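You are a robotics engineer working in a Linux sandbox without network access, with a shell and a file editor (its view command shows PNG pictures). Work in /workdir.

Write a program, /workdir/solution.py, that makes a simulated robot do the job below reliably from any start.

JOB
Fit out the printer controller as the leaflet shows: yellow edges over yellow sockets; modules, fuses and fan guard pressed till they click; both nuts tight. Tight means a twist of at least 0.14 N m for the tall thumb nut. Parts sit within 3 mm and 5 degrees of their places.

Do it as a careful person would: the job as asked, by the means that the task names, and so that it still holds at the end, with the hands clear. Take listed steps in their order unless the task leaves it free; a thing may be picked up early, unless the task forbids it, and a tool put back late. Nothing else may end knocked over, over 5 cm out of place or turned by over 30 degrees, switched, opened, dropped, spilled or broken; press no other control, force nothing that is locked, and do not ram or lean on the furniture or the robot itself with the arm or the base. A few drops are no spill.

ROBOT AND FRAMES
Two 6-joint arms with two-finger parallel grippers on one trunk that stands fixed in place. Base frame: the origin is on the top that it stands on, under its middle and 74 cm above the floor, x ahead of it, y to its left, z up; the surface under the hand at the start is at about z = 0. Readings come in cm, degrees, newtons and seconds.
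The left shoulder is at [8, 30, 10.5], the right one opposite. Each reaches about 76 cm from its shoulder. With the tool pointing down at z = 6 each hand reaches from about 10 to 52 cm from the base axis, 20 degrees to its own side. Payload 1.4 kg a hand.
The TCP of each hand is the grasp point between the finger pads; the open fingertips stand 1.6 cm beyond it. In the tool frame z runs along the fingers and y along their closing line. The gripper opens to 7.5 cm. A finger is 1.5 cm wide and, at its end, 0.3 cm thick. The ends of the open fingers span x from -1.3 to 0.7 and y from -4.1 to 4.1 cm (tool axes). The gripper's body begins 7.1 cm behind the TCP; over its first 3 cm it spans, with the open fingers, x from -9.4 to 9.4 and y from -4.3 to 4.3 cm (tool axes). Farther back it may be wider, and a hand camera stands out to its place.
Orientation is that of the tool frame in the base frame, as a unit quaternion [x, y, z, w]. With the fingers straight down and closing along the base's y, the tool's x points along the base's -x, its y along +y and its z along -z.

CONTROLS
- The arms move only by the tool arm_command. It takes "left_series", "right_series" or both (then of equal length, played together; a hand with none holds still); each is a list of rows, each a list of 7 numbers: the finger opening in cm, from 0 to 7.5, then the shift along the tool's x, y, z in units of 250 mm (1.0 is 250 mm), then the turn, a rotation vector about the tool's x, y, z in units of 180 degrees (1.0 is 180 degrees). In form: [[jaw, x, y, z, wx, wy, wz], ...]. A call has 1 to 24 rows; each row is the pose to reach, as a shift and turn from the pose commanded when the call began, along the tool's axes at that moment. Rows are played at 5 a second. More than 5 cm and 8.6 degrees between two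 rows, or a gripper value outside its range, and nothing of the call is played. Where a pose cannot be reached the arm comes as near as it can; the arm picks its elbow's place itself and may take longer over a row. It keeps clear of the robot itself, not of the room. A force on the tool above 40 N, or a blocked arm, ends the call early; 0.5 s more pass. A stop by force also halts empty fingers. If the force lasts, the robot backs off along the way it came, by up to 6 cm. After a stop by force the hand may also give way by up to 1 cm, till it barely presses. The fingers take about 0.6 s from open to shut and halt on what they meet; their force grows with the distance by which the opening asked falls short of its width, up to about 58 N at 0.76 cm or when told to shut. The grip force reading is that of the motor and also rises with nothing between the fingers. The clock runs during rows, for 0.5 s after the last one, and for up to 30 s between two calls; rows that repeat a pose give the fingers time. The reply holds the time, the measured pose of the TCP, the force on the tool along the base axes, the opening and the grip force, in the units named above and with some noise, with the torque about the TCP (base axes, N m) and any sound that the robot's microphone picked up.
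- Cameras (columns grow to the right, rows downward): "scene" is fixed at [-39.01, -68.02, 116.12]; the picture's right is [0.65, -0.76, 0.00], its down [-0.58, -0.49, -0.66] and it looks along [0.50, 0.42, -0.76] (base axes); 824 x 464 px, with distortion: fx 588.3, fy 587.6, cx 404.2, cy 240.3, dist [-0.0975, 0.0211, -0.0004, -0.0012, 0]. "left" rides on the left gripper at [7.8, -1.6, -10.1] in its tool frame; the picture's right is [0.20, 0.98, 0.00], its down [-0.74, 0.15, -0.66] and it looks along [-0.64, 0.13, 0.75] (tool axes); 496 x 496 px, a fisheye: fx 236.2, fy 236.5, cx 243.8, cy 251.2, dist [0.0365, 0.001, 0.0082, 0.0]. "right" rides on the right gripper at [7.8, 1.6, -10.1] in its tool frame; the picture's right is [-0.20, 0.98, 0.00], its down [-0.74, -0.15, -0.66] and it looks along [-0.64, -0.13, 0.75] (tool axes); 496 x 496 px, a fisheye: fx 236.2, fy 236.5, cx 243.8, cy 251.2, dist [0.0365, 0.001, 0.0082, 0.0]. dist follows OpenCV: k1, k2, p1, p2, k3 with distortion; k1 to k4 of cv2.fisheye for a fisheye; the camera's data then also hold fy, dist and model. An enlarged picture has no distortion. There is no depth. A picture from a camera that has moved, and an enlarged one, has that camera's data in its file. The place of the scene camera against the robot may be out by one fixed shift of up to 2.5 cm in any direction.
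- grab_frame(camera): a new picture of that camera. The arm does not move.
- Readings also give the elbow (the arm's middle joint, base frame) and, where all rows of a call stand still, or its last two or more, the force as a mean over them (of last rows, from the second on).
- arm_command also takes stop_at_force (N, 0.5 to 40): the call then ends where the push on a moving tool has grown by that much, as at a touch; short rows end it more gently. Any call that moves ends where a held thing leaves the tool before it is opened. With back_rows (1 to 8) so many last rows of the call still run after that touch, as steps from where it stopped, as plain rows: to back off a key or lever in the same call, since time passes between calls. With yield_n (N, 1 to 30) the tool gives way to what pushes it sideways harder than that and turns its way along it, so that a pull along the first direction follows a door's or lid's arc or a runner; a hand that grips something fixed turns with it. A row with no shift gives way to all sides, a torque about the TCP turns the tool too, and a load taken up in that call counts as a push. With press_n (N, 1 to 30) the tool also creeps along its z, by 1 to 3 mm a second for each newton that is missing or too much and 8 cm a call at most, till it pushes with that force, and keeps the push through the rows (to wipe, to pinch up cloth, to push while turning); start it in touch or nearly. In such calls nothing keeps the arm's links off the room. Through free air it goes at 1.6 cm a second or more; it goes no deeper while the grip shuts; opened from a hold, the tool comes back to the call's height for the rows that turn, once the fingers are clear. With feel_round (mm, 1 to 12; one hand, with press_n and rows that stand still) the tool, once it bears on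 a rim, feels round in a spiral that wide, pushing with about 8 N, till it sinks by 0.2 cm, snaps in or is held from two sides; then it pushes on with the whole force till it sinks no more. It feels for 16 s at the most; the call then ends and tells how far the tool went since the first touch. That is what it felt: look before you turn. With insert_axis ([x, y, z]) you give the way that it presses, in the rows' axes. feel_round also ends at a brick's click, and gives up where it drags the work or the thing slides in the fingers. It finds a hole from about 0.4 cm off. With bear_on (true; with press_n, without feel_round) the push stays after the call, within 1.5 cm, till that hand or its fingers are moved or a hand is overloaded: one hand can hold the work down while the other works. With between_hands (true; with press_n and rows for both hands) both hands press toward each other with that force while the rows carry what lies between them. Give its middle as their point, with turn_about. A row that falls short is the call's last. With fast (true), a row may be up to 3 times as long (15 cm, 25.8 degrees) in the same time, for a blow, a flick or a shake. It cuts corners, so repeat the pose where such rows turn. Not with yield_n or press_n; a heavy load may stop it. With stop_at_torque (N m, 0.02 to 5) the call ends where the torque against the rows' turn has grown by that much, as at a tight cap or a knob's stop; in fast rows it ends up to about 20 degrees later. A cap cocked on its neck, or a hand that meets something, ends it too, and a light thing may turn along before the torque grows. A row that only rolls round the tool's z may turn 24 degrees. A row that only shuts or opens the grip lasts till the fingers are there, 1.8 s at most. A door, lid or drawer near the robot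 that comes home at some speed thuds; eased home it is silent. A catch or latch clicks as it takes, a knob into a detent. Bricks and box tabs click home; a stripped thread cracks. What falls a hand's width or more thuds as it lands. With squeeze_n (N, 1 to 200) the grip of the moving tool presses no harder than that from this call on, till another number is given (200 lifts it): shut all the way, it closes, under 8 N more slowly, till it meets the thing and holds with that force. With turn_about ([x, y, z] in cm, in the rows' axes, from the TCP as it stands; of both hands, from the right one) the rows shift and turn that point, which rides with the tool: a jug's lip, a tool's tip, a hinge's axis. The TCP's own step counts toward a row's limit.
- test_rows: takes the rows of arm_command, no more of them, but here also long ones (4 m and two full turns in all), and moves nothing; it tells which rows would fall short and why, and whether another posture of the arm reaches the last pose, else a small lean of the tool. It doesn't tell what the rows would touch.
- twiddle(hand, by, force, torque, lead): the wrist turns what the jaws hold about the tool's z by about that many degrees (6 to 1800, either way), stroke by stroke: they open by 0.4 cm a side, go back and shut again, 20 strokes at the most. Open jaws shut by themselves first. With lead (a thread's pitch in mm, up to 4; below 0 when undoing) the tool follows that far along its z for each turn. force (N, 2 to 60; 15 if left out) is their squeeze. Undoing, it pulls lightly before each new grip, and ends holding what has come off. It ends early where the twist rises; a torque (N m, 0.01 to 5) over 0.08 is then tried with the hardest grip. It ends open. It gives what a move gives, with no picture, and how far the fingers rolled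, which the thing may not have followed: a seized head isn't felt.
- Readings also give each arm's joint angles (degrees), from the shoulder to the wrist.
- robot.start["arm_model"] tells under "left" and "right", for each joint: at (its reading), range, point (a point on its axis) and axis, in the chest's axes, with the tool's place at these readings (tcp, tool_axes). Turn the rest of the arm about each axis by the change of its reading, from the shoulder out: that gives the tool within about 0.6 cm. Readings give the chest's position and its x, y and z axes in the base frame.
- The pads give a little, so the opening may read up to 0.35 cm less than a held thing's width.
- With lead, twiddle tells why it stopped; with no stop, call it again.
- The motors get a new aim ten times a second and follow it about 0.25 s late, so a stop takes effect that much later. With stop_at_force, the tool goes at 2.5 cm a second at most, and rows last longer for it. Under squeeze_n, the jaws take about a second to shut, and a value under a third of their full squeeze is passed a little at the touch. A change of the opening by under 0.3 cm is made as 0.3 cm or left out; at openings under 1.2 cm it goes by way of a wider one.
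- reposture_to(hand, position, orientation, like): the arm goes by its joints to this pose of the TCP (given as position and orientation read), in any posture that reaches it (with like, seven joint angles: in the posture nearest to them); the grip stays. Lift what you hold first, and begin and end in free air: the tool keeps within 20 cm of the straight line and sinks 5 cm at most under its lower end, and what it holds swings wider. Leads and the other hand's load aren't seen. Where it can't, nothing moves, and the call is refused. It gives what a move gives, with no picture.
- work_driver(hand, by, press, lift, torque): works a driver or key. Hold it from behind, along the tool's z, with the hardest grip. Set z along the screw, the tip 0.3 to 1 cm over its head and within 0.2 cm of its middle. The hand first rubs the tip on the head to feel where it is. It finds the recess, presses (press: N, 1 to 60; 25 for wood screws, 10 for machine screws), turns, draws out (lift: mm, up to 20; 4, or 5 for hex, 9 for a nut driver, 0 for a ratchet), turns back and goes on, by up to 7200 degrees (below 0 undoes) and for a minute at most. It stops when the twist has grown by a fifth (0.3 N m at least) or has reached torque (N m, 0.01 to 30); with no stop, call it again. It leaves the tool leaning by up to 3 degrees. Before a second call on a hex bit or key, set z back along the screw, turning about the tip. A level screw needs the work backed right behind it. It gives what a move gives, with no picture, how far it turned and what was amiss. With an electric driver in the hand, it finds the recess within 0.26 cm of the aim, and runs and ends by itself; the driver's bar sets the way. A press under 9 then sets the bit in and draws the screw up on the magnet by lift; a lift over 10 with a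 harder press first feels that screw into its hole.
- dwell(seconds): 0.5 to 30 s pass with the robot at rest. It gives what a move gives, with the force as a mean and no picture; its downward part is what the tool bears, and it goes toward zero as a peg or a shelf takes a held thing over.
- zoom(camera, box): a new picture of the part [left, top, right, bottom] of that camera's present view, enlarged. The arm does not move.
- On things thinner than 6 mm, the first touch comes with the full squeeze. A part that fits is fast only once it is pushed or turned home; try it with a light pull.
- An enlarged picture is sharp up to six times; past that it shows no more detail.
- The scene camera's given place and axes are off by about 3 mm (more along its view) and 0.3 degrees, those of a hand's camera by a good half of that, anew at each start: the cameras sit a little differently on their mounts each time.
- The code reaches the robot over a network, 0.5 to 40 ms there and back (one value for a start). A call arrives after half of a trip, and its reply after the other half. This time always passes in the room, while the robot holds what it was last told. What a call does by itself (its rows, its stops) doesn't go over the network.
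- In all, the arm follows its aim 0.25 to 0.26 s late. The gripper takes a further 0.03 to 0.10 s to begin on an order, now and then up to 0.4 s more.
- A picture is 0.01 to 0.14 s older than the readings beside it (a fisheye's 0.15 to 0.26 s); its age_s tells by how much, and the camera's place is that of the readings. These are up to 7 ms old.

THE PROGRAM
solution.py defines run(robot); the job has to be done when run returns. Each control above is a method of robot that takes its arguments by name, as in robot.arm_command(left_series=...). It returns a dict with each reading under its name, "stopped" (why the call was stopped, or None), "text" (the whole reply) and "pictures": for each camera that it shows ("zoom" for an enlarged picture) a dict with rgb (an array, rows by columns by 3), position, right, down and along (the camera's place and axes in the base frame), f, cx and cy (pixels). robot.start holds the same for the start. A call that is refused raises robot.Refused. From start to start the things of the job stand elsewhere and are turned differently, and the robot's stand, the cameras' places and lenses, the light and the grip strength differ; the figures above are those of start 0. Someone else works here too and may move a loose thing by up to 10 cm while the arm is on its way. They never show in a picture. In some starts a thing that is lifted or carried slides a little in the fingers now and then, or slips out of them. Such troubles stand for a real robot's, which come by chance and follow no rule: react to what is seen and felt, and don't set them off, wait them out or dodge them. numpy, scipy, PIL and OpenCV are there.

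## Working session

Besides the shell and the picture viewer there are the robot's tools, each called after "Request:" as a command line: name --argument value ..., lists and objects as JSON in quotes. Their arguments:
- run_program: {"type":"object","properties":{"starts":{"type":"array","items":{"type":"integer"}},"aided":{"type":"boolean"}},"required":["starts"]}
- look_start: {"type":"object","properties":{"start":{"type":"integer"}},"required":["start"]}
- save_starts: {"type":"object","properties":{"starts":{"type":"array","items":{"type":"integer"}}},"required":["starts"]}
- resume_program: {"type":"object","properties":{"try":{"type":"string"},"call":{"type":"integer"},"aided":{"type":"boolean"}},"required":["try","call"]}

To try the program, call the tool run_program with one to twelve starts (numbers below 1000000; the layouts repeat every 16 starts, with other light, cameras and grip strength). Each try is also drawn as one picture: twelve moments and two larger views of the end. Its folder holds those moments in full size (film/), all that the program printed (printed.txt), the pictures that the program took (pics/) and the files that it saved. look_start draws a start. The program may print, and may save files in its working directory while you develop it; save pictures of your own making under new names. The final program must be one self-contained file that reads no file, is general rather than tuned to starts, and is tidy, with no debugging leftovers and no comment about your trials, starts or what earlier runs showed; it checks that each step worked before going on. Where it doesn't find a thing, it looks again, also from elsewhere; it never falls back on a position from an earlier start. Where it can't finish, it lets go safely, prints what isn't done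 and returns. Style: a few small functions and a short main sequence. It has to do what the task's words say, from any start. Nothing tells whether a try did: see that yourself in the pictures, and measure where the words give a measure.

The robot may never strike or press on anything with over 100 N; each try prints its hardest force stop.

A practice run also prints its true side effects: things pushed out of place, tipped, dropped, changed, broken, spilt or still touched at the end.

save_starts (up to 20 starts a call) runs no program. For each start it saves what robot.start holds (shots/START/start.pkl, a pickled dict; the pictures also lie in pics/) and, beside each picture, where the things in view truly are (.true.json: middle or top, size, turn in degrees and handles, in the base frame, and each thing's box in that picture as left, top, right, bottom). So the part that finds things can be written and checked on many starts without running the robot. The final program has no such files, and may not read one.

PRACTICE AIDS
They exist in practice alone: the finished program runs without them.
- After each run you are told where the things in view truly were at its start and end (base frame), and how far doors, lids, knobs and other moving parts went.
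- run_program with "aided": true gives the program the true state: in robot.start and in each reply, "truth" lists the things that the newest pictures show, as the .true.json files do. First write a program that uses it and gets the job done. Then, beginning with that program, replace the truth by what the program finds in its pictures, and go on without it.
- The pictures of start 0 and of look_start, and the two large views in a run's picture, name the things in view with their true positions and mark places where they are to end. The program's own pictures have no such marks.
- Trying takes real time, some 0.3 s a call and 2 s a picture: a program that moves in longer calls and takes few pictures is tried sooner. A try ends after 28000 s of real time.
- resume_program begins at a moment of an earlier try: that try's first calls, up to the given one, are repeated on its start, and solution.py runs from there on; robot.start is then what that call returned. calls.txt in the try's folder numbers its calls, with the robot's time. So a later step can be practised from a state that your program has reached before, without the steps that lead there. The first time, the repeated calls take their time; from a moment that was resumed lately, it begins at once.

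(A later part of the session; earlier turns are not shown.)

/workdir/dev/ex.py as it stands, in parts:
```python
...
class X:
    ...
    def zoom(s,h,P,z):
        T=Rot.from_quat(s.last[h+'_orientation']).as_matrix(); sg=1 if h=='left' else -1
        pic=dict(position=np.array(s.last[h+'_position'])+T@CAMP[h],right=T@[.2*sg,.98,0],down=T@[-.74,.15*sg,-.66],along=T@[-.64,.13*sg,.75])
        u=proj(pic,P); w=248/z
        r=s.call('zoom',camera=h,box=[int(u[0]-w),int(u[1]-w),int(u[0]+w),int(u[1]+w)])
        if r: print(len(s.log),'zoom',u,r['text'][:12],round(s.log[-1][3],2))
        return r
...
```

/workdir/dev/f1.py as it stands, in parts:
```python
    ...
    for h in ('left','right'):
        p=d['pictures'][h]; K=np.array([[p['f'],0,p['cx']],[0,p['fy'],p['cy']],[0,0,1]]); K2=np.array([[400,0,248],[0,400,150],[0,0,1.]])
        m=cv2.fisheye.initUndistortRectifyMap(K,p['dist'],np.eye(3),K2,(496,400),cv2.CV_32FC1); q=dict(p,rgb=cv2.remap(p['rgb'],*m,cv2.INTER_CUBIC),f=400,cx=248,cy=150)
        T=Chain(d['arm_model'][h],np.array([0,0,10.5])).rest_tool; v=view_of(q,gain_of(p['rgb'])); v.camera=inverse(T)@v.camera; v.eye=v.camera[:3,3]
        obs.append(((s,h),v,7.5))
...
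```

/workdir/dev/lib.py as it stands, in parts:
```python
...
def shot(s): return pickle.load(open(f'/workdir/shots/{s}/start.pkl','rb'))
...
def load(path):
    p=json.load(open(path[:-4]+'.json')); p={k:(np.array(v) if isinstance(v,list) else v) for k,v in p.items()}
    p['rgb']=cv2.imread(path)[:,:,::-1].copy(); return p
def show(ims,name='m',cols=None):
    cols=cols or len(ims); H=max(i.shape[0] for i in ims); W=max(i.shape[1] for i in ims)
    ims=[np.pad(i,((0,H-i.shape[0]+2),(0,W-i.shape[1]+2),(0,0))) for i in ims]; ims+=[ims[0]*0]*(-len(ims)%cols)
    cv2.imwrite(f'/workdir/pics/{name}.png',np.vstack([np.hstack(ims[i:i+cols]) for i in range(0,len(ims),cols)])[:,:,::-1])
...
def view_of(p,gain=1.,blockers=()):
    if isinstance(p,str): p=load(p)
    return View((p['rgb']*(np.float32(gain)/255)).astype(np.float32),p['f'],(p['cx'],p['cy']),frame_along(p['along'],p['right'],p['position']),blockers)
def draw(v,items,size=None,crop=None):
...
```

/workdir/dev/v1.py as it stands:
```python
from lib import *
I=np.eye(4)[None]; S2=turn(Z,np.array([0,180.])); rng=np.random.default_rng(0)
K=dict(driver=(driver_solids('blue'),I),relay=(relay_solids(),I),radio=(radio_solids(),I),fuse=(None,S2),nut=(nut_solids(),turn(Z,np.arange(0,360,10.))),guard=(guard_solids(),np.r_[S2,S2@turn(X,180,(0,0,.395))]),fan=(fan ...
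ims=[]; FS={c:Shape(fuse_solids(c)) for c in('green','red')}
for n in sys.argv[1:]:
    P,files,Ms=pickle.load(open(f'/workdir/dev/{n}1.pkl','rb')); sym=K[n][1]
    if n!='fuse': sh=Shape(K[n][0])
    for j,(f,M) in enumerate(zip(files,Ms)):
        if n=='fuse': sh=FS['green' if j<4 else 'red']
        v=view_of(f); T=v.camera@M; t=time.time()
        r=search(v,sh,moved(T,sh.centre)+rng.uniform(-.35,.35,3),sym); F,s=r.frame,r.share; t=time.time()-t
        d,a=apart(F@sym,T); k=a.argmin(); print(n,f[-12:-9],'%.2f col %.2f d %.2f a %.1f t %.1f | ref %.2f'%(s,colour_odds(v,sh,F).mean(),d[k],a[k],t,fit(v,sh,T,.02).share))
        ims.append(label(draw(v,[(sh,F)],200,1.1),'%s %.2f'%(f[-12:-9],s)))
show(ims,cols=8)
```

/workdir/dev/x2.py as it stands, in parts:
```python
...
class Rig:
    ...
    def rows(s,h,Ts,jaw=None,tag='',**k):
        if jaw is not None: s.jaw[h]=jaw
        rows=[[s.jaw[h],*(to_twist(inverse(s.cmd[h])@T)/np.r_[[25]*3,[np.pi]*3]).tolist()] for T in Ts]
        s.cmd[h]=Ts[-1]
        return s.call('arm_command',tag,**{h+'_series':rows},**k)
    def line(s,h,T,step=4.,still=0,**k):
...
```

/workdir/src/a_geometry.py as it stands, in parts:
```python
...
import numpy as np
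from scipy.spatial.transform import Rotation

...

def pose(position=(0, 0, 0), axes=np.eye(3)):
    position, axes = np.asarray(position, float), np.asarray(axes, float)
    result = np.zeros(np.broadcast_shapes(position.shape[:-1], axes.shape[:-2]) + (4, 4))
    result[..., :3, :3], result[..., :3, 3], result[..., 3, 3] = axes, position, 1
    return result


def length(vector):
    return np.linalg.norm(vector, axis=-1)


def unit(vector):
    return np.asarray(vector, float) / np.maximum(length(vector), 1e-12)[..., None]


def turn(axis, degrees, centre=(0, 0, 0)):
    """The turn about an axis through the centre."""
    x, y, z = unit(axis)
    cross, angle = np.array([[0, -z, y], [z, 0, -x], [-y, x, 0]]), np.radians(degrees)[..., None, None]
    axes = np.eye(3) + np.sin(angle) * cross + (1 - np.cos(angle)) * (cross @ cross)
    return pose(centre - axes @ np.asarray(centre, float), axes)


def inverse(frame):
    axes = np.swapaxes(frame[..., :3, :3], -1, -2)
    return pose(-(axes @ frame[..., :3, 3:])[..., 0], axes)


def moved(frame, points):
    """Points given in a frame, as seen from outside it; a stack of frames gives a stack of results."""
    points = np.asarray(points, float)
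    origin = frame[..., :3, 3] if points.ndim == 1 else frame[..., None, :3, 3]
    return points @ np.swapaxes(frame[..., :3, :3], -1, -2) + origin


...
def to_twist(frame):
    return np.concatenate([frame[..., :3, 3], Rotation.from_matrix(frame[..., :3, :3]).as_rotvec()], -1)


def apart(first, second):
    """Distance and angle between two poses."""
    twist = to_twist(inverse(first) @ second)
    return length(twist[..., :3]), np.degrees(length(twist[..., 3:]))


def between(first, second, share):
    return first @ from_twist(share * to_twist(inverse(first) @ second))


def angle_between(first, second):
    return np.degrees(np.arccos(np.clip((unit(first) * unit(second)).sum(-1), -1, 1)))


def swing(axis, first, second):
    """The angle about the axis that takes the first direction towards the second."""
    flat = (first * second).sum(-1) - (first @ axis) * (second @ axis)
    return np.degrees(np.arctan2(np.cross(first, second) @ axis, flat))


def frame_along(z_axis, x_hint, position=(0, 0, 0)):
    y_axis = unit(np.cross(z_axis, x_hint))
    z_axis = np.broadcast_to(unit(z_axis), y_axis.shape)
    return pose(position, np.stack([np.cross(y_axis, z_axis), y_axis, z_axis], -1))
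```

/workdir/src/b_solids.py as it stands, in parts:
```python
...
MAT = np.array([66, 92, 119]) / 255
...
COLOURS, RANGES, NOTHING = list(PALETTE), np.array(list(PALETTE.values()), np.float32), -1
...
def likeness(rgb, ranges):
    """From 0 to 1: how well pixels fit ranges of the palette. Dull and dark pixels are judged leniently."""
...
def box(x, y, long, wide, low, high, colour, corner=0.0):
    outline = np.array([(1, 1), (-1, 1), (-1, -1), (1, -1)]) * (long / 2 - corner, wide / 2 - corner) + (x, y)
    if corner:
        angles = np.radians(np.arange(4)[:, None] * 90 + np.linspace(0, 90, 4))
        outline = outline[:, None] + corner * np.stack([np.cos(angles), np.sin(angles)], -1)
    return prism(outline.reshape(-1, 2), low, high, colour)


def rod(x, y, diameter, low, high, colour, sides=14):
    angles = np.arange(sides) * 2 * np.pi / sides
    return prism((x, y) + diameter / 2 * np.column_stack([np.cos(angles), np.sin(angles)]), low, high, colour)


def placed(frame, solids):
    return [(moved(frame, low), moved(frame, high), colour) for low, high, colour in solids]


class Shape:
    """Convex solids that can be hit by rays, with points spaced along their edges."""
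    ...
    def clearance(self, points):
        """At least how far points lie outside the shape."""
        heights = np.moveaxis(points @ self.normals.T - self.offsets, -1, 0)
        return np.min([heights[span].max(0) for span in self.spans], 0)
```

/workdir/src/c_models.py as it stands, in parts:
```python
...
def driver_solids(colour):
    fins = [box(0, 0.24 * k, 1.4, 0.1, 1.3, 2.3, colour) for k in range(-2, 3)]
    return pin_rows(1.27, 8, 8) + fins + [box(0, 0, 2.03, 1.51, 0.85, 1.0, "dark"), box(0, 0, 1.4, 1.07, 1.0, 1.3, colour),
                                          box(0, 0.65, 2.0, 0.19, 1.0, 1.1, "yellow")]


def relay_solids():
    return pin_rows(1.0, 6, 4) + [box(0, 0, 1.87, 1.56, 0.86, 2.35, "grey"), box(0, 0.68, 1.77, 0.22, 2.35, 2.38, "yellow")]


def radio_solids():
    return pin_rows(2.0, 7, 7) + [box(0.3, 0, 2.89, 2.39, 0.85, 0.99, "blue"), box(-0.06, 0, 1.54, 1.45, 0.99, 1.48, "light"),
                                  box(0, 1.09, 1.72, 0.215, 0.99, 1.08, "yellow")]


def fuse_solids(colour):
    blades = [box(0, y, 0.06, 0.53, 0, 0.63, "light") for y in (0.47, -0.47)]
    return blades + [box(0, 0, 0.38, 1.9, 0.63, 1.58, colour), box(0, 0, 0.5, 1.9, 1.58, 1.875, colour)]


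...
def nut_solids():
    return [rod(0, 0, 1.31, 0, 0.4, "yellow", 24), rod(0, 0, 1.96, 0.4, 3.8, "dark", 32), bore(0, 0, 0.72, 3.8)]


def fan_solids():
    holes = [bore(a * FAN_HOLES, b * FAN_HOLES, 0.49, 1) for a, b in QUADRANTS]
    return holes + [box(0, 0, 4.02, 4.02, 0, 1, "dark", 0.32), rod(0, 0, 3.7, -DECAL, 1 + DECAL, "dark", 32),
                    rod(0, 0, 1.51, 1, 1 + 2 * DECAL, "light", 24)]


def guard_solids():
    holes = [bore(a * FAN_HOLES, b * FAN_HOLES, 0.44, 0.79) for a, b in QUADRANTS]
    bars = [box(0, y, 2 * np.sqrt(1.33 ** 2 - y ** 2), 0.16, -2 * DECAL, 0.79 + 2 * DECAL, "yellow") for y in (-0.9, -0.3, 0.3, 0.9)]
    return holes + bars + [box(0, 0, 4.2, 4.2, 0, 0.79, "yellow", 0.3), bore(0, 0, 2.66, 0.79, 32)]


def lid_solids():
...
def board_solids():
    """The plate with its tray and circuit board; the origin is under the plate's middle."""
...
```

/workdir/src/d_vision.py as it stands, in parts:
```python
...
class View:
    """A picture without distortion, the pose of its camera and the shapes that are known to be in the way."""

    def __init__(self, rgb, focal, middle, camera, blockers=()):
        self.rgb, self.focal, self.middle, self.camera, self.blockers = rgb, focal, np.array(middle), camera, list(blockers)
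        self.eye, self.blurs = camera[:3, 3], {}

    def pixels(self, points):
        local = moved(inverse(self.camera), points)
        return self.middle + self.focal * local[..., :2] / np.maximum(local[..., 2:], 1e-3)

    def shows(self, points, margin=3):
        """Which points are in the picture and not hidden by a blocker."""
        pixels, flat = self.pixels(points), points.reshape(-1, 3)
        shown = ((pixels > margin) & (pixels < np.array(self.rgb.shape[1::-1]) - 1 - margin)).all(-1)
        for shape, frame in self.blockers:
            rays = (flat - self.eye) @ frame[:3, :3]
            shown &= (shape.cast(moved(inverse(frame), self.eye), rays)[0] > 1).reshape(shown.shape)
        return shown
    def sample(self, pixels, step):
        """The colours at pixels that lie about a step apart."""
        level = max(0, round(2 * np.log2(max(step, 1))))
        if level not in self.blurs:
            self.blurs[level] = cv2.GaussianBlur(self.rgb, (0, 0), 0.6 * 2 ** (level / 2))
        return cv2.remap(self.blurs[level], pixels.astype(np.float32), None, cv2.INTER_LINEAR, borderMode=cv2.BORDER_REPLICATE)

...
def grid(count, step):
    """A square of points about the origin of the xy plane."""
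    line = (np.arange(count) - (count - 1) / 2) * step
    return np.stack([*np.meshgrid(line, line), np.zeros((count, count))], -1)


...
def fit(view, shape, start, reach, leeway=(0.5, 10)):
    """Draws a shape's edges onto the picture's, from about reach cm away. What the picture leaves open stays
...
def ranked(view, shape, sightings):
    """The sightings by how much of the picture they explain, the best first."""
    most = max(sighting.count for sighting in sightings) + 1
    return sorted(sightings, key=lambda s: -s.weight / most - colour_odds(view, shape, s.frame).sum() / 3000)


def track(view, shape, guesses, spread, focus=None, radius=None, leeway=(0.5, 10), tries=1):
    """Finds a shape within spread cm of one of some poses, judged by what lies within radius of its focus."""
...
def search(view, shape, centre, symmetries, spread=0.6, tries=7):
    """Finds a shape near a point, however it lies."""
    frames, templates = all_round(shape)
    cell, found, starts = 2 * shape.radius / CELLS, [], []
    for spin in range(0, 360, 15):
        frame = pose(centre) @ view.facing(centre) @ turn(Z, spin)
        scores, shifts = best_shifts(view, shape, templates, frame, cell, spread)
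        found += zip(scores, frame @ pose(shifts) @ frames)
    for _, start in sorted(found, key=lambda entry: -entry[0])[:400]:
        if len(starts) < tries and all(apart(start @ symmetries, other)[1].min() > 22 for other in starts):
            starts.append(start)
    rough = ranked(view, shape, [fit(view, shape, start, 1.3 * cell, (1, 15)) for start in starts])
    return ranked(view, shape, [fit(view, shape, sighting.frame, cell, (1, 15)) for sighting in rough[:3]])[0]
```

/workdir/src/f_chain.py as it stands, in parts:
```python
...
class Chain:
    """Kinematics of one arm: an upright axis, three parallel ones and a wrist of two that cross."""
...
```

View /workdir/pics/m.png

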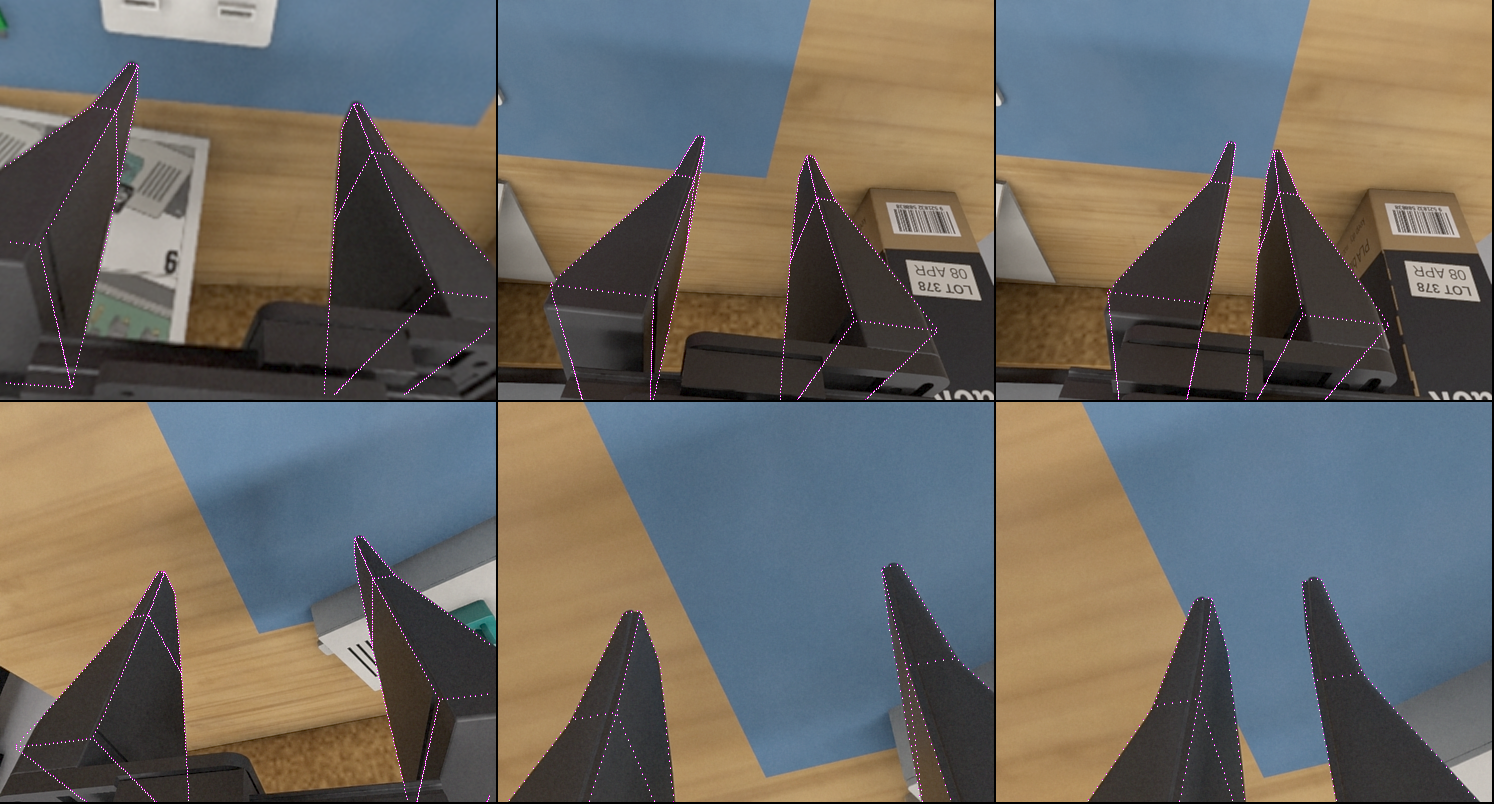

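```bash
cd /workdir
python - <<'E'
s=open('src/d_vision.py').read()
s=s.replace('''    """A picture without distortion, the pose of its camera and the shapes that are known to be in the way."""

    def __init__(self, rgb, focal, middle, camera, blockers=()):
        self.rgb, self.focal, self.middle, self.camera, self.blockers = rgb, focal, np.array(middle), camera, list(blockers)
        self.eye, self.blurs = camera[:3, 3], {}

    def pixels(self, points):
        local = moved(inverse(self.camera), points)
        return self.middle + self.focal * local[..., :2] / np.maximum(local[..., 2:], 1e-3)
''','''    """A picture, the pose of its camera and the shapes that are known to be in the way."""

    def __init__(self, picture, gain, camera, blockers=()):
        self.rgb = (picture["rgb"] * (gain / 255)).astype(np.float32)
        self.focal, self.middle, self.fisheye = picture["f"], np.array([picture["cx"], picture["cy"]]), picture.get("dist")
        self.camera, self.eye, self.blockers, self.blurs = camera, camera[:3, 3], list(blockers), {}

    def pixels(self, points):
        return self.project(moved(inverse(self.camera), points))

    def project(self, local):
        if self.fisheye is None:
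            return self.middle + self.focal * local[..., :2] / np.maximum(local[..., 2:], 1e-3)
        angle = np.arctan2(length(local[..., :2]), local[..., 2]).clip(0, 1.6)[..., None]
        return self.middle + self.focal * unit(local[..., :2]) * angle * np.polyval([*self.fisheye[::-1], 1], angle ** 2)
''')
a=s.index('    rough = ranked(')
s=s[:a]+'''    rough = ranked(view, shape, [fit(view, shape, start, 1.3 * cell, (1, 15)) for start in starts])
    nudges = [turn(axis, 9, shape.centre) for axis in (X, -X, Y, -Y, Z, -Z)] + [turn(Z, 180)]
    starts = [sighting.frame for sighting in rough[:3]] + [rough[0].frame @ nudge for nudge in nudges]
    return ranked(view, shape, rough[:1] + [fit(view, shape, start, cell, (1, 15)) for start in starts])[0]
'''
open('src/d_vision.py','w').write(s)
s=open('dev/lib.py').read()
s=s.replace("View((p['rgb']*(np.float32(gain)/255)).astype(np.float32),p['f'],(p['cx'],p['cy']),frame_along","View(p,gain,frame_along")
open('dev/lib.py','w').write(s)
s=open('src/b_solids.py').read()
s=s.replace('''def placed(frame, solids):''','''def bar(start, end, radius):
    """A block about a line."""
    frame = frame_along(end - start, X + 0.3 * Y, start)
    return placed(frame, [rod(0, 0, 2.1 * radius, -radius, length(end - start) + radius, "dark", 8)])[0]


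def placed(frame, solids):''')
open('src/b_solids.py','w').write(s)
E
cat > src/e_kinds.py <<'E'
# ---------------------------------------------------------------- kinds of parts, and the leaflet's steps

def turns(count):
    return turn(Z, np.arange(count) * 360 / count)


@dataclass(eq=False)
class Kind:
    name: str
    shape: Shape
    looks: dict  # square cm of each colour that it shows on the chart, the telling one first
    top: tuple  # taken from above: the height of the fingertips, and its widths along x and y there
    side: tuple  # taken from the side: the height of the fingers' edge, and its widths there
    symmetries: np.ndarray = field(default_factory=lambda: turns(1))
    entry: float = 0.6  # how far above its place it first meets what takes it
    clicks: bool = True


def driver(name, colour):
    return Kind(name, Shape(driver_solids(colour)), {colour: 2.2, "dull": 1.2, "yellow": 0.4}, (1.4, 1.4, 1.07), (1.2, 2.03, 1.51))


def fuse(colour):
    return Kind(f"{colour} fuse", Shape(fuse_solids(colour), 0.07), {colour: 2.4, "dull": 0.5}, (1.2, 0.5, 1.9), (1.15, 0.38, 1.9), turns(2))


AXIS_DRIVER, FEED_DRIVER = driver("axis driver", "blue"), driver("feed driver", "red")
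GREEN_FUSE, RED_FUSE = fuse("green"), fuse("red")
RELAY = Kind("relay", Shape(relay_solids()), dict(dull=3.8, yellow=0.2), (1.55, 1.87, 1.56), (1.45, 1.87, 1.56))
RADIO = Kind("radio", Shape(radio_solids()), dict(blue=3.5, dull=2.8, yellow=0.6), (0.72, 2.89, 2.39), (1.2, 2.89, 2.39))
NUT = Kind("thumb nut", Shape(nut_solids()), dict(dull=7.5, yellow=0.3), (2.3, 1.96, 1.96), (1.8, 1.96, 1.96), turns(24), 0.8, False)
FAN = Kind("fan", Shape(fan_solids()), dict(dull=14), (0.15, 4.02, 4.02), (0.9, 4.02, 4.02), turns(4), 1.6, False)
GUARD = Kind("fan guard", Shape(guard_solids()), dict(yellow=13), (0.12, 4.2, 4.2), (0.7, 4.2, 4.2), turns(2), 0.6)
LID = Kind("lid", Shape(lid_solids(), 0.2), dict(teal=12, dull=4), (3.45, 4.8, 4.8), None, turns(2), 2.7, False)
KINDS = [AXIS_DRIVER, FEED_DRIVER, RELAY, RADIO, GREEN_FUSE, RED_FUSE, LID, NUT, FAN, GUARD]
BOARD = Shape(board_solids(), 0.15)
LEAFLET = Shape(placed(turn(Y, -63), [box(14.85, 0, 29.7, 42, -0.1, 0, "light")]), 0.5)

LID_REST = 0.4
STEPS = ([(AXIS_DRIVER, (*spot, SEATED)) for spot in DRIVER_SPOTS[:3]] + [(FEED_DRIVER, (*DRIVER_SPOTS[3], SEATED))]
         + [(RELAY, (*spot, SEATED)) for spot in RELAY_SPOTS] + [(RADIO, (*RADIO_SPOT, SEATED))]
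         + [(GREEN_FUSE, (*FUSE_SPOTS["green"], SEATED)), (RED_FUSE, (*FUSE_SPOTS["red"], SEATED))]
         + [(LID, (0, 0, LID_REST)), (NUT, (0, STUD_Y, 2.3)), (NUT, (0, -STUD_Y, 2.3))]
         + [(FAN, (0, 0, LID_REST + 4.59)), (GUARD, (0, 0, LID_REST + 5.59))])
E
cat > src/g_arm.py <<'E'
# ---------------------------------------------------------------- an arm with its hand and camera

TIP, DOWN = 1.6, turn(Y, 180)
ROW_UNITS = np.repeat([25, np.pi], 3)
FINGER = [(-5.6, -7.0, 0.62, 0.39, 2.59), (-0.97, -2.8, 0.57, 0.07, 0.74), (TIP, -0.58, 0.58, 0.0, 0.3)]  # z, x range, y range


class Setback(Exception):
    """Something went otherwise than planned, and the step has to be taken up again."""


@functools.cache
def fingers(gap, spacing=0.5):
    solids = []
    for side in (1, -1):
        rings = [box((x0 + x1) / 2, side * (gap + y0 + y1) / 2, x1 - x0, y1 - y0, z, z, "dark")[0] for z, x0, x1, y0, y1 in FINGER]
        solids += [(low, high, "dark") for low, high in itertools.pairwise(rings)]
    return Shape(solids, spacing)


def camera_of(picture):
    return frame_along(picture["along"], picture["right"], picture["position"])


def gain_of(picture):
    """The factors that give the mat its usual colour."""
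    rgb = picture["rgb"].reshape(-1, 3) / 255
    mat = rgb[(rgb[:, 2] > 1.3 * rgb[:, 0]) & (rgb[:, 2] > 0.1)]
    return MAT / np.median(mat, 0) if len(mat) > 500 else np.ones(3)


class Arm:
    """Its motors' angles differ from the true ones by offsets; every pose here is meant to be a true one."""

    def __init__(self, robot, side):
        self.robot, self.side, self.other = robot, side, None
        self.chain = Chain(robot.start["arm_model"][side], np.round(robot.start["chest position"], 1))
        picture = robot.start["pictures"][side]
        self.gain, self.offsets = gain_of(picture), np.zeros(6)
        self.mount = self.stated_mount = inverse(self.chain.rest_tool) @ camera_of(picture)
        self.lens = View(picture, self.gain, np.eye(4))
        self.read(robot.start)
        self.opening, self.load, self.held = self.gap, None, None
        self.limbs = self.measure_limbs()

    def measure_limbs(self):
        """Lines with a radius that enclose all but the fingers: (link, start, end, radius) in the rest posture."""
        base, shoulder, elbow, pitch, yaw, _ = self.chain.points
        hand = [((-4.4, 0, -16), (-4.4, 0, -10), 4), ((-7.3, -3, -7.8), (-7.3, 3, -7.8), 2.4), ((-1.5, -3, -7.8), (-1.5, 3, -7.8), 2.4),
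                ((1, 0, -12), self.mount[:3, 3] - 2 * Z, 1.6), (self.mount[:3, 3], self.mount[:3, 3] + (1, 0, -2), 2.3)]
        return [(0, base * (1, 1, 0), shoulder, 5), (1, shoulder, elbow, 4.5), (2, elbow + 3 * Z, pitch, 5.5), (3, pitch, yaw, 4),
                (4, yaw, self.chain.wrist, 4)] + [(5, *moved(self.chain.rest_tool, ends), radius) for *ends, radius in hand]

    def read(self, reply):
        axes = Rotation.from_quat(reply[f"{self.side}_orientation"]).as_matrix()
        self.reading, self.gap = pose(reply[f"{self.side}_position"], axes), reply[f"{self.side}_finger_gap"]
        self.motors = self.motors_for(self.reading, np.array(reply[f"{self.side}_joint angles"])[JOINTS])
        self.force = np.array(reply[f"{self.side}_contact_force"])

    def motors_for(self, reading, roughly):
        motors = self.chain.solve(reading)
        return motors if abs(motors - roughly).max() < 2 else roughly

    @property
    def tool(self):
        return self.tool_at(self.motors)

    def tool_at(self, motors):
        return self.chain.tool(motors + self.offsets)

    def solve(self, tool):
        return self.chain.solve(tool) - self.offsets

    def slack(self, tool):
        """Degrees that the joints have to spare at a pose, a nearly straight elbow counting as a limit."""
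        motors = self.solve(tool)
        return np.minimum(self.chain.slack(motors), np.nan_to_num(motors[..., 2], nan=-180) - 12)

    def spheres(self, motors, opening=None):
        """Centres and radii that cover the moving links, the fingers and the load, for each posture."""
        motions, centres, radii = self.chain.motions(motors + self.offsets), [], []
        for link, start, end, radius in self.limbs[1:]:
            count = int(length(end - start) / radius) + 2
            centres.append(moved(motions[link], np.linspace(start, end, count)))
            radii += [radius] * count
        points = fingers(round(self.width if opening is None else opening, 1), 0.9)
        points = np.concatenate([points.corners, points.points])
        if self.load and opening is None:
            points = np.concatenate([points, moved(self.held, self.load.shape.points[:: len(self.load.shape.points) // 60])])
        centres.append(moved(motions[-1] @ self.chain.rest_tool, points))
        return np.concatenate(centres, -2), np.array(radii + [0] * len(points))

    @property
    def width(self):
        return self.gap if self.load else self.opening

    def solids(self, motors=None, limbs=None):
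        motions = self.chain.motions((self.motors if motors is None else motors) + self.offsets)
        solids = [bar(*moved(motions[link], [start, end]), radius) for link, start, end, radius in self.limbs[:limbs]]
        return solids + placed(motions[-1] @ self.chain.rest_tool, fingers(round(self.width, 1)).solids)

    def call(self, control, **arguments):
        reply = getattr(self.robot, control)(**arguments)
        self.read(reply)
        self.other.read(reply)
        return reply

    def play(self, postures, still=2, **options):
        """Takes the motors through some postures, and gives the robot's words about it."""
        readings, base, words = self.chain.tool(np.array([*postures] + [postures[-1]] * still)), self.reading, ""
        for chunk in np.array_split(readings, len(readings) // 23 + 1):
            rows = [[self.opening, *row] for row in (to_twist(inverse(base) @ chunk) / ROW_UNITS).tolist()]
            reply = self.call("arm_command", **{f"{self.side}_series": rows}, **options)
            base, words = chunk[-1], words + reply["text"]
            if reply["stopped"]:
                raise Setback(reply["stopped"])
        return words

    def steps(self, corners, step=4.5):
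        """Postures along straight joint moves, as far apart as two rows may be."""
        fine = np.concatenate([np.linspace(start, end, 60) for start, end in itertools.pairwise(corners)])
        distances, angles = apart(self.chain.tool(fine[:-1]), self.chain.tool(fine[1:]))
        progress = np.r_[0, np.cumsum(np.maximum(distances / step, angles / 7.6))]
        marks = np.linspace(0, progress[-1], int(progress[-1]) + 2)[1:]
        return np.column_stack([np.interp(marks, progress, joint) for joint in fine.T])

    def line(self, start, end):
        """Postures for a straight move of the tool, or None if it can't be made."""
        tools = np.array([between(start, end, share) for share in np.linspace(0, 1, 6)[1:]])
        return list(self.solve(tools)) if self.chain.slack(self.solve(tools)).min() > 0.5 else None

    def slide(self, tool, step=2.5, **options):
        line = self.line(self.tool, tool)
        if line is None:
            raise Setback("the arm can't make a move")
        return self.play(self.steps([self.motors, *line], step), **options)

    def settle(self, tool, within=0.1, tries=3, point=TIP * Z, step=1.0):
        """Slides to a pose, and again while friction leaves a point of the tool short of it."""
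        for _ in range(tries):
            self.slide(tool, step, still=1)
            if length(moved(self.tool, point) - moved(tool, point)) < within:
                break

    def grip(self, opening):
        self.opening = float(np.clip(opening, 0, 7.5))
        self.call("arm_command", **{f"{self.side}_series": [[self.opening, 0, 0, 0, 0, 0, 0]] * 2})

    def view(self, picture):
        """The picture with the camera's true pose, and both arms as blockers."""
        self.motors = self.motors_for(camera_of(picture) @ inverse(self.stated_mount), self.motors)
        own = fingers(round(self.gap, 1)).solids + [box(-4, 0, 10, 11, -20, -5.4, "dark")]
        arms = Shape(self.other.solids() + self.solids(limbs=2)[:2], 99)
        return View(picture, self.gain, self.tool @ self.mount, [(Shape(own, 99), self.tool), (arms, np.eye(4))])

    def wide_view(self):
        return self.view(self.robot.grab_frame(camera=self.side)["pictures"][self.side])

    def close_view(self, point, radius):
        local, size = moved(inverse(self.tool @ self.mount), point), len(self.lens.rgb)
        half = np.clip(self.lens.focal * np.arctan(radius / length(local)), size / 12, size / 2.5)
        middle = np.clip(self.lens.project(local), half, size - half)
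        box_ = [int(edge) for edge in (*(middle - half), *(middle + half))]
        return self.view(self.robot.zoom(camera=self.side, box=box_)["pictures"]["zoom"])

    def find_fingers(self):
        """Corrects the camera's mount by where the fingers show."""
        view = self.close_view(moved(self.tool, -Z), 6)
        view.blockers = []
        seen = fit(view, fingers(round(self.gap, 2), 0.1), self.tool, 0.3, (0.15, 0.01))
        if seen.share > 0.15 and apart(seen.frame, self.tool)[0] < 0.5:
            self.mount = inverse(seen.frame) @ view.camera
E
cat > src/h_chart.py <<'E'
# ---------------------------------------------------------------- a chart of the bench top

CHART_CELL, CHART_COARSE = 0.25, 4
CHANNELS = ("blue", "red", "green", "yellow", "teal", "dull")


def disc_sum(image, radius):
    """The square cm of something within a radius of each cell."""
    disc = length(grid(2 * int(radius / CHART_CELL) + 1, CHART_CELL)) <= radius
    return cv2.filter2D(image.astype(np.float32), -1, disc.astype(np.float32) * CHART_CELL ** 2)


def sight_quality(eye, points):
    """Above 1 where a camera is near and steep enough over points to show small parts."""
    rays = eye - points
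    return 90 * rays[..., 2] ** 2 / length(rays) ** 3


class Chart:
    """The bench as seen from above, pieced together from wide pictures."""

    def __init__(self):
        x, y = np.meshgrid(np.arange(1, 65, CHART_CELL), np.arange(-74, 74, CHART_CELL), indexing="ij")
        self.points = np.dstack([x, y, np.full(x.shape, 0.6)])
        self.rgb, self.quality = np.full(self.points.shape, MAT, np.float32), np.zeros(x.shape)
        self.ignored = np.zeros(x.shape, bool)

    def add(self, view):
        coarse = self.points[::CHART_COARSE, ::CHART_COARSE]
        shown = view.shows(coarse) & (angle_between(coarse - view.eye, view.camera[:3, 2]) < 57)
        shown = np.kron(cv2.erode(shown.astype(np.uint8), np.ones((3, 3))), np.ones((CHART_COARSE,) * 2))
        quality = sight_quality(view.eye, self.points) * shown
        newer = quality > np.clip(0.8 * self.quality, 0.4, 1.5)
        self.rgb[newer], self.quality[newer] = view.sample(view.pixels(self.points), 1)[newer], quality[newer]
        self.forget_colours()

    def near(self, point, radius):
        return length(self.points[..., :2] - point[:2]) < radius

    def clear(self, point, radius):
        self.rgb[self.near(point, radius)] = MAT
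        self.forget_colours()

    def forget_colours(self):
        self.__dict__.pop("colours", None)

    @functools.cached_property
    def colours(self):
        alike = dict(zip(COLOURS, np.moveaxis(likeness(self.rgb, RANGES), -1, 0)))
        ground = np.max([alike[name] for name in ("mat", "wood", "pink")], 0)
        alike["dull"] = np.max([alike[name] for name in ("dark", "grey", "light")], 0)
        found = {name: (alike[name] > 0.4) & (alike[name] > ground) for name in (*CHANNELS, "board")}
        found["dull"] &= ~np.any([found[name] for name in CHANNELS[:-1]], 0)
        found["dull"] = cv2.morphologyEx(found["dull"].astype(np.uint8), cv2.MORPH_OPEN, np.ones((3, 3))) > 0
        found["taken"] = np.any(list(found.values()), 0) | (alike["pink"] > 0.4) | (self.quality == 0)
        return found

    def peaks(self, image, blur, least):
        """The cells where a blurred image has its peaks."""
        image = cv2.GaussianBlur(image.astype(np.float32), (0, 0), blur / CHART_CELL)
        return np.nonzero((image >= cv2.dilate(image, np.ones((13, 13)))) & (image > least))

    def spots(self, kind):
        """Where something of a kind may lie, as (misfit, point), the likeliest first."""
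        shown = {name: self.colours[name] & ~self.ignored for name in CHANNELS}
        telling, size = next(iter(kind.looks.items()))
        cells = self.peaks(shown[telling], 0.45 * np.sqrt(size), 0.08)
        misfit = sum((np.sqrt(abs(disc_sum(shown[name], 2.5)[cells])) - np.sqrt(kind.looks.get(name, 0))) ** 2 for name in CHANNELS)
        if kind is not LID:
            misfit += 0.2 * (disc_sum(shown["dull"], 5) - disc_sum(shown["dull"], 3.2))[cells]
        return sorted(((bad, point) for bad, point in zip(misfit, self.points[cells]) if bad < 5), key=lambda spot: spot[0])

    def room_at(self, points):
        """How far points are from anything that lies on the bench."""
        room = cv2.distanceTransform((~(self.colours["taken"] | self.ignored)).astype(np.uint8), cv2.DIST_L2, 5) * CHART_CELL
        cells = ((points[..., :2] - self.points[0, 0, :2]) / CHART_CELL).astype(int)
        return room[cells[..., 0], cells[..., 1]]
E
cat > src/i_bench.py <<'E'
# ---------------------------------------------------------------- the bench, and getting about over it

CRUISE, FAR = 7.5, 51.5  # the height that clears all parts; where tall things may begin


class Bench:
    """Both arms and all that is known about the room."""

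    def __init__(self, robot):
        self.arms = [Arm(robot, side) for side in ("left", "right")]
        self.arms[0].other, self.arms[1].other = self.arms[::-1]
        self.chart, self.random = Chart(), np.random.default_rng(0)
        self.board, self.leaflet, self.sightings, self.fitted, self.hints = None, None, [], [], {}

    def fixtures(self, floor=0.0, visiting=None):
        """Solids to keep clear of. The far end of the bench is open only about a point that is to be visited."""
        solids = [box(0, 0, 400, 400, -10, floor, "wood"), rod(0, 0, 11, 0, 8, "dark"), box(-7, 0, 20, 9, 0, 90, "dark"),
                  box(90, 0, 40, 400, 0, 90, "grey")]
        lanes = [(0, 400)] if visiting is None or visiting[0] < FAR - 14 else [(visiting[1] + side * 115, 200) for side in (1, -1)]
        solids += [box(FAR + 20, y, 40, wide, 0, 22, "grey") for y, wide in lanes]
        if self.leaflet is None:
            return solids + [box(FAR + 15, 0, 40, 400, 0, 12, "grey")]
        return solids + placed(self.leaflet, [(*[np.array([(0, y, 0), (19.5, y, 0), (13.5, y, 26.7)])[::-1] for y in (-21.2, 21.2)], "light")])

    def gaps(self, arm, postures, solids, opening=None):
        """For each posture, how far the arm stays from the solids. Its upper arm may be low."""
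        centres, radii = arm.spheres(np.asarray(postures), opening)
        return (Shape(solids, 99).clearance(centres) - radii)[..., 3:].min(-1)

    def folded(self, arm, postures):
        """Whether the hand comes near its own base or upper arm."""
        centres, radii = arm.spheres(np.asarray(postures))
        own = np.concatenate([centres[..., :5, :], np.broadcast_to(arm.limbs[0][1], centres[..., :1, :].shape)], -2)
        return (length(centres[..., 19:, None, :] - own[..., None, :, :]) - radii[19:, None]).min((-1, -2)) < 6

    def route(self, arm, start, goal, visiting=None):
        """Corners of a clear way between two postures, or None."""
        solids = self.fixtures(CRUISE - 1.5, visiting) + arm.other.solids()
        margin = min(1.5, self.gaps(arm, [start, goal], solids).min() - 0.3)

        def clear(corners):
            postures = np.concatenate([np.linspace(a, b, int(abs(a - b).max() / 4) + 2) for a, b in itertools.pairwise(corners)])
            return (self.gaps(arm, postures, solids).min() > margin and arm.chain.slack(postures).min() > 0
                    and not self.folded(arm, postures[1:-1]).any())

        ways = [[start, goal]]
        for wander in np.linspace(0.1, 1.5, 120):
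            lift = wander * (self.random.normal(size=6) * (12, 10, 10, 18, 18, 8) - (0, 25, 0, 15, 0, 0))
            shares = np.sort(self.random.uniform(-0.2, 1.2, self.random.integers(1, 3))).clip(0, 1)
            ways.append([start, *(start + share * (goal - start) + lift for share in shares), goal])
        return next(filter(clear, ways), None)

    def travel(self, arm, tool, lead_in=0.0, visiting=None):
        """Goes to a pose by a clear way; the last cm of it, the lead-in, run along the tool."""
        entry = tool @ pose(-lead_in * Z)
        last = arm.line(entry, tool)
        here = arm.tool[:3, 3]
        way = last and self.route(arm, arm.motors, arm.solve(entry), here if visiting is None or here[0] > visiting[0] else visiting)
        if not way:
            raise Setback("no clear way")
        arm.play(arm.steps(way + last))

    def park(self, arm):
        """Draws an arm back to its own side, out of the other's way."""
        x, y, _ = arm.chain.points[0]
        tool = pose((x + 21, 1.33 * y, 22)) @ turn(Z, 25 * np.sign(y)) @ turn(Y, 140)
        if apart(arm.tool, tool)[0] > 3:
            self.travel(arm, tool)

    def viewpoints(self, arm, points, distances, count=4000):
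        """Reachable poses of the tool that each have one of the points in clear view."""
        points = np.reshape(points, (-1, 3))[self.random.integers(len(np.reshape(points, (-1, 3))), size=count)]
        backs = unit(self.random.normal(size=(count, 3)) * (0.45, 0.45, 0) + Z)
        eyes = points + backs * self.random.uniform(*distances, (count, 1))
        tools = frame_along(-backs, self.random.normal(size=(count, 3)), eyes) @ turn(X, -26) @ inverse(arm.mount)
        tools = tools[arm.slack(tools) > 5]
        postures = arm.solve(tools)
        solids = self.fixtures(CRUISE) + arm.other.solids()
        return tools[:600][(self.gaps(arm, postures[:600], solids) > 1.5) & ~self.folded(arm, postures[:600])]

    def effort(self, arm, tools):
        """About how many seconds it takes to get to poses."""
        return length((arm.solve(tools) - arm.motors) * (1.2, 1, 1, 1, 1, 1)) / 40

    def go_to_best(self, arm, tools, costs):
        for tool in tools[np.argsort(costs)[:4]]:
            if self.route(arm, arm.motors, arm.solve(tool), arm.tool[:3, 3]):
                return self.travel(arm, tool)
        raise Setback("nowhere to look from")
E
cat > src/j_survey.py <<'E'
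# ---------------------------------------------------------------- getting to know the bench

def board_shape(bench):
    """The board with all that has been fitted to it."""
    return board_with(tuple(bench.fitted))


@functools.cache
def board_with(steps):
    solids = [solid for kind, place in steps for solid in placed(pose(place), kind.shape.solids)]
    return Shape(BOARD.solids + solids, 0.15)


def calibrate(bench, arm, sighting, focus):
    """Takes a sighting of the board in, and finds the board's pose and the joints' offsets that explain all so far."""
    bench.sightings.append((arm, arm.motors, inverse(arm.tool) @ sighting.frame, pose(focus)))

    def misses(values):
        board, result = pose((*values[:2], 0)) @ turn(Z, values[2]), [values[3:] / 3]
        for each, offsets in zip(bench.arms, values[3:].reshape(2, 6)):
            entries = [entry[1:] for entry in bench.sightings if entry[0] is each]
            if entries:
                motors, seen, foci = map(np.array, zip(*entries))
                twists = to_twist(inverse(board @ foci) @ each.chain.tool(motors + offsets) @ seen @ foci)
                result.append((twists / np.repeat([0.15, 0.008], 3)).ravel())
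        return np.concatenate(result)

    start = np.r_[sighting.frame[:2, 3], swing(Z, X, sighting.frame[:3, 0]), bench.arms[0].offsets, bench.arms[1].offsets]
    values = least_squares(misses, start, loss="soft_l1", f_scale=2, xtol=1e-5).x
    bench.board = pose((*values[:2], 0)) @ turn(Z, values[2])
    bench.arms[0].offsets, bench.arms[1].offsets = values[3:].reshape(2, 6)


def sweep(bench, until=lambda: False):
    """Takes wide pictures, each from where it shows the most that is still unseen, till the chart is whole."""
    chart = bench.chart
    points, unseen = chart.points[::12, ::12], lambda: (chart.quality[::12, ::12] < 1) & ~chart.ignored[::12, ::12]
    for arm in bench.arms:
        bench.park(arm.other)
        distance, rival = (length(points[..., :2] - each.chain.points[0, :2]) for each in (arm, arm.other))
        own = (distance < rival + 8) & (distance > 9) & (distance < 66)
        for _ in range(6):
            wanted = points[own & unseen()]
            if until() or len(wanted) < 12:
                break
            tools = bench.viewpoints(arm, wanted, (26, 44))
            cameras = tools @ arm.mount
            local = unit(moved(inverse(cameras), wanted))
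            shown = (local[..., 2] > 0.58) & (local[..., 1] < 0.4 * abs(local[..., 0]) - 0.2)
            gains = (shown & (sight_quality(cameras[:, None, :3, 3], wanted) > 1.1)).sum(1)
            if gains.max(initial=0) < 8:
                break
            bench.go_to_best(arm, tools, -gains / (6 + bench.effort(arm, tools)))
            chart.add(bench_view(bench, arm))


def bench_view(bench, arm):
    """A wide picture, less what the leaflet and the hand's load hide."""
    view = arm.wide_view()
    if bench.leaflet is not None:
        view.blockers.append((LEAFLET, bench.leaflet))
    if arm.load:
        view.blockers.append((arm.load.shape, arm.tool @ arm.held))
    return view


def rough_board(bench):
    """The middle of the greenest patch of the chart, if that can be the circuit board."""
    green = disc_sum(bench.chart.colours["board"] & (bench.chart.points[..., 0] < FAR - 5), 8)
    return bench.chart.points[green > 0.97 * green.max()].mean(0) if green.max() > 30 else None


def sight_board(bench, arm, centre):
    view = arm.close_view(centre, 16)
    guesses = pose((*centre[:2], 0)) @ turns(36) if bench.board is None else [bench.board]
    seen = track(view, BOARD, guesses, 7, leeway=(3, 8), tries=4)
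    starts = [seen.frame @ nudge for nudge in (np.eye(4), pose(0.5 * Y), pose(-0.5 * Y))]
    seen = max((fit(view, BOARD, start, 0.3, (1, 4)) for start in starts), key=lambda sighting: sighting.weight)
    if seen.share > 0.4:
        calibrate(bench, arm, seen, (0, 0, PCB_TOP))
    return seen.share > 0.4


def study_board(bench, arm, centre, views=4):
    """Looks at the board in postures that differ as much as may be."""
    bench.park(arm.other)
    postures, good = [], 0
    while good < views and len(postures) < 3 * views:
        centre = centre if bench.board is None else bench.board[:3, 3]
        tools = bench.viewpoints(arm, centre, (22, 36))
        novelty = np.min([length(arm.solve(tools) - earlier) for earlier in postures] + [np.full(len(tools), 90)], 0)
        bench.go_to_best(arm, tools, bench.effort(arm, tools) - novelty / 18)
        postures.append(arm.motors)
        good += sight_board(bench, arm, centre)
    if good < 2:
        raise Setback("the board can't be made out")


def find_leaflet(bench):
    """It stands somewhere behind the board."""
    middle = moved(bench.board, (25, 0, 10))
    arm = min(bench.arms, key=lambda each: length(each.chain.points[0] - middle))
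    bench.park(arm.other)
    for _ in range(4):
        eyes = (20, middle[1], 38) + bench.random.normal(size=(3000, 3)) * (5, 10, 4)
        tools = frame_along(middle - eyes, bench.random.normal(size=(3000, 3)), eyes) @ turn(X, -28) @ inverse(arm.mount)
        tools = tools[(arm.slack(tools) > 5) & (length(eyes - middle) > 42)]
        tools = tools[bench.gaps(arm, arm.solve(tools), bench.fixtures(CRUISE) + arm.other.solids()) > 2]
        bench.go_to_best(arm, tools, bench.effort(arm, tools))
        view = arm.close_view(middle, 40)
        guesses = pose(middle - LEAFLET.centre * (1, 0, 0) - middle[2] * Z) @ turn(Z, np.arange(-12, 13, 4))
        seen = fit(view, LEAFLET, track(view, LEAFLET, guesses, 16, leeway=(8, 10), tries=3).frame, 1.5, (8, 10))
        if seen.share > 0.35 and abs(seen.frame[2, 3]) < 2 and angle_between(seen.frame[:3, 2], Z) < 8:
            bench.leaflet = pose((*seen.frame[:2, 3], 0)) @ turn(Z, swing(Z, Y, seen.frame[:3, 1]))
            return


def get_bearings(bench, pictures):
    for arm in bench.arms:
        bench.chart.add(arm.view(pictures[arm.side]))
        arm.find_fingers()
    if rough_board(bench) is None:
        sweep(bench, lambda: rough_board(bench) is not None)
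    centre = rough_board(bench)
    if centre is None:
        raise Setback("the board isn't to be seen")
    for arm in sorted(bench.arms, key=lambda each: length(each.chain.points[0] - centre)):
        study_board(bench, arm, centre)
    find_leaflet(bench)
    bench.chart = Chart()
    sweep(bench)
E
sed -i 's/^from scipy.spatial.transform import Rotation/from scipy.optimize import least_squares\nfrom scipy.spatial.transform import Rotation/' src/a_geometry.py
cat > /tmp/t.py <<'E'
import sys; sys.path.insert(0,'/workdir/dev')
from lib import *
class R: pass
ims=[]
for s in sorted(os.listdir('shots'),key=int):
    r=R(); r.start=shot(s); b=Bench(r); o=[]
    for arm in b.arms:
        v=arm.view(r.start['pictures'][arm.side]); b.chart.add(v)
        hsv=cv2.cvtColor(v.rgb,cv2.COLOR_RGB2HSV).reshape(-1,3); w=hsv[(hsv[:,0]>15)&(hsv[:,0]<45)&(hsv[:,1]>.4)&(hsv[:,2]>.2)]
        o+=[arm.gain.round(2),np.median(w,0).round(2),(likeness(v.rgb,RANGES)[...,9]>.5).sum()]
    print(s,*o,rough_board(b))
    if int(s)<16: ims.append(cv2.resize((255*b.chart.rgb.clip(0,1)**.7).astype(np.uint8)[::-1,::-1],None,fx=.65,fy=.65))
show(ims,cols=4)
arm=b.arms[0]; c,rr=arm.spheres(arm.motors); print(rr[:45],len(rr))
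E
python /tmp/t.py
```

```text
0 [0.94 0.99 1.02] [32.65  0.56  0.47] 51586 [1.03 1.   0.98] [31.95  0.57  0.51] 74637 None
1 [0.84 0.86 0.89] [33.25  0.51  0.53] 33367 [0.8  0.81 0.86] [33.26  0.55  0.49] 66149 [ 35.698 -19.831   0.6  ]
2 [0.79 0.75 0.78] [33.61  0.53  0.53] 57326 [0.84 0.83 0.86] [33.26  0.55  0.54] 69332 None
3 [1.06 0.97 0.93] [32.16  0.56  0.53] 49927 [1.03 1.   1.03] [32.14  0.58  0.53] 80389 None
4 [1.06 0.98 0.94] [31.13  0.56  0.52] 55463 [1.12 1.07 1.05] [31.92  0.58  0.54] 65992 None
5 [1.06 1.06 1.05] [31.07  0.55  0.58] 42075 [1.06 1.03 1.02] [31.28  0.59  0.48] 77905 [ 35.428 -13.575   0.6  ]
6 [1.14 1.05 1.  ] [30.28  0.59  0.5 ] 57321 [0.94 0.93 0.89] [32.45  0.55  0.48] 41757 [34.508 20.811  0.6  ]
7 [0.97 0.96 0.98] [31.95  0.58  0.47] 49073 [1.5  1.37 1.38] [29.09  0.6   0.6 ] 46382 None
8 [1.14 1.11 1.13] [30.94  0.59  0.5 ] 53623 [1.25 1.21 1.24] [31.62  0.59  0.58] 64278 None
9 [0.94 0.92 0.98] [32.93  0.54  0.53] 54438 [0.79 0.76 0.82] [32.77  0.54  0.51] 78570 None
10 [0.76 0.73 0.73] [32.94  0.52  0.49] 57243 [0.7  0.69 0.7 ] [33.44  0.51  0.51] 59209 [36.634 13.642  0.6  ]
11 [0.87 0.83 0.83] [32.66  0.54  0.5 ] 60099 [0.84 0.81 0.82] [33.14  0.55  0.54] 61555 [36.997 12.501  0.6  ]
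12 [1.29 1.28 1.31] [30.74  0.58  0.61] 53148 [1.29 1.19 1.19] [30.18  0.61  0.51] 74042 None
13 [0.81 0.84 0.86] [32.76  0.53  0.55] 43806 [0.94 0.95 0.96] [32.51  0.57  0.51] 79023 [ 36.291 -13.119   0.6  ]
14 [1.22 1.21 1.28] [31.27  0.58  0.53] 36494 [0.88 0.9  0.96] [32.18  0.57  0.55] 67282 [ 35.23  -20.705   0.6  ]
15 [1.2  1.21 1.29] [31.04  0.59  0.57] 38480 [1.18 1.18 1.27] [31.1   0.6   0.55] 60252 None
16 [1.2  1.11 1.03] [30.75  0.58  0.5 ] 51896 [1.08 0.99 0.94] [31.32  0.58  0.53] 73881 None
33 [1.08 1.07 1.16] [32.01  0.55  0.54] 33694 [1.06 1.02 1.07] [32.16  0.59  0.49] 65035 [ 35.157 -19.91    0.6  ]
50 [1.08 1.11 1.17] [32.85  0.57  0.51] 56450 [1.   0.99 1.03] [31.97  0.57  0.54] 69675 None
67 [1.35 1.24 1.25] [31.24  0.59  0.54] 50078 [1.18 1.11 1.09] [30.75  0.59  0.55] 81022 None
84 [0.65 0.64 0.69] [33.33  0.52  0.5 ] 55103 [0.82 0.8  0.82] [33.36  0.55  0.52] 64786 None
101 [0.92 0.9  0.93] [32.74  0.54  0.56] 43004 [0.76 0.75 0.77] [32.73  0.56  0.45] 78092 [ 35.509 -13.58    0.6  ]
118 [0.82 0.83 0.88] [33.19  0.56  0.49] 56878 [0.73 0.73 0.79] [33.87  0.52  0.47] 41779 [34.171 20.854  0.6  ]
135 [0.99 0.98 0.98] [32.12  0.57  0.49] 49229 [1.18 1.15 1.18] [30.34  0.58  0.59] 46162 None
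152 [1.25 1.08 1.03] [30.48  0.58  0.52] 53775 [1.1  1.02 1.  ] [31.67  0.57  0.57] 63295 [35.21  14.311  0.6  ]
169 [1.03 0.96 0.94] [31.71  0.56  0.55] 55071 [1.05 1.03 1.05] [32.49  0.57  0.55] 79341 None
186 [0.94 0.98 1.09] [33.12  0.58  0.5 ] 55416 [1.32 1.37 1.53] [31.67  0.59  0.6 ] 58995 None
203 [1.02 0.99 1.02] [32.1   0.56  0.51] 60199 [0.79 0.77 0.78] [33.65  0.53  0.53] 61334 [36.882 12.558  0.6  ]
220 [1.14 1.11 1.09] [31.26  0.56  0.59] 53058 [1.   0.96 0.94] [32.09  0.58  0.51] 73458 None
237 [0.93 0.89 0.9 ] [32.53  0.53  0.55] 44103 [0.84 0.8  0.79] [32.08  0.55  0.48] 79227 [ 36.139 -13.229   0.6  ]
254 [0.94 1.02 1.07] [32.2   0.55  0.5 ] 36356 [1.22 1.18 1.18] [30.68  0.6   0.56] 67641 [ 35.545 -20.787   0.6  ]
271 [1.2  1.18 1.24] [31.89  0.58  0.56] 37751 [1.16 1.11 1.17] [31.54  0.59  0.57] 60253 None
[4.5 4.5 4.5 4.5 4.5 4.5 4.5 5.5 5.5 5.5 5.5 5.5 5.5 4.  4.  4.  4.  4.  4.  4.  4.  4.  2.4 2.4 2.4 2.4 2.4 2.4 2.4 2.4 1.6 1.6 1.6 1.6 1.6 1.6 2.3 2.3 0.  0.  0.  0.  0.  0.  0. ] 244
```

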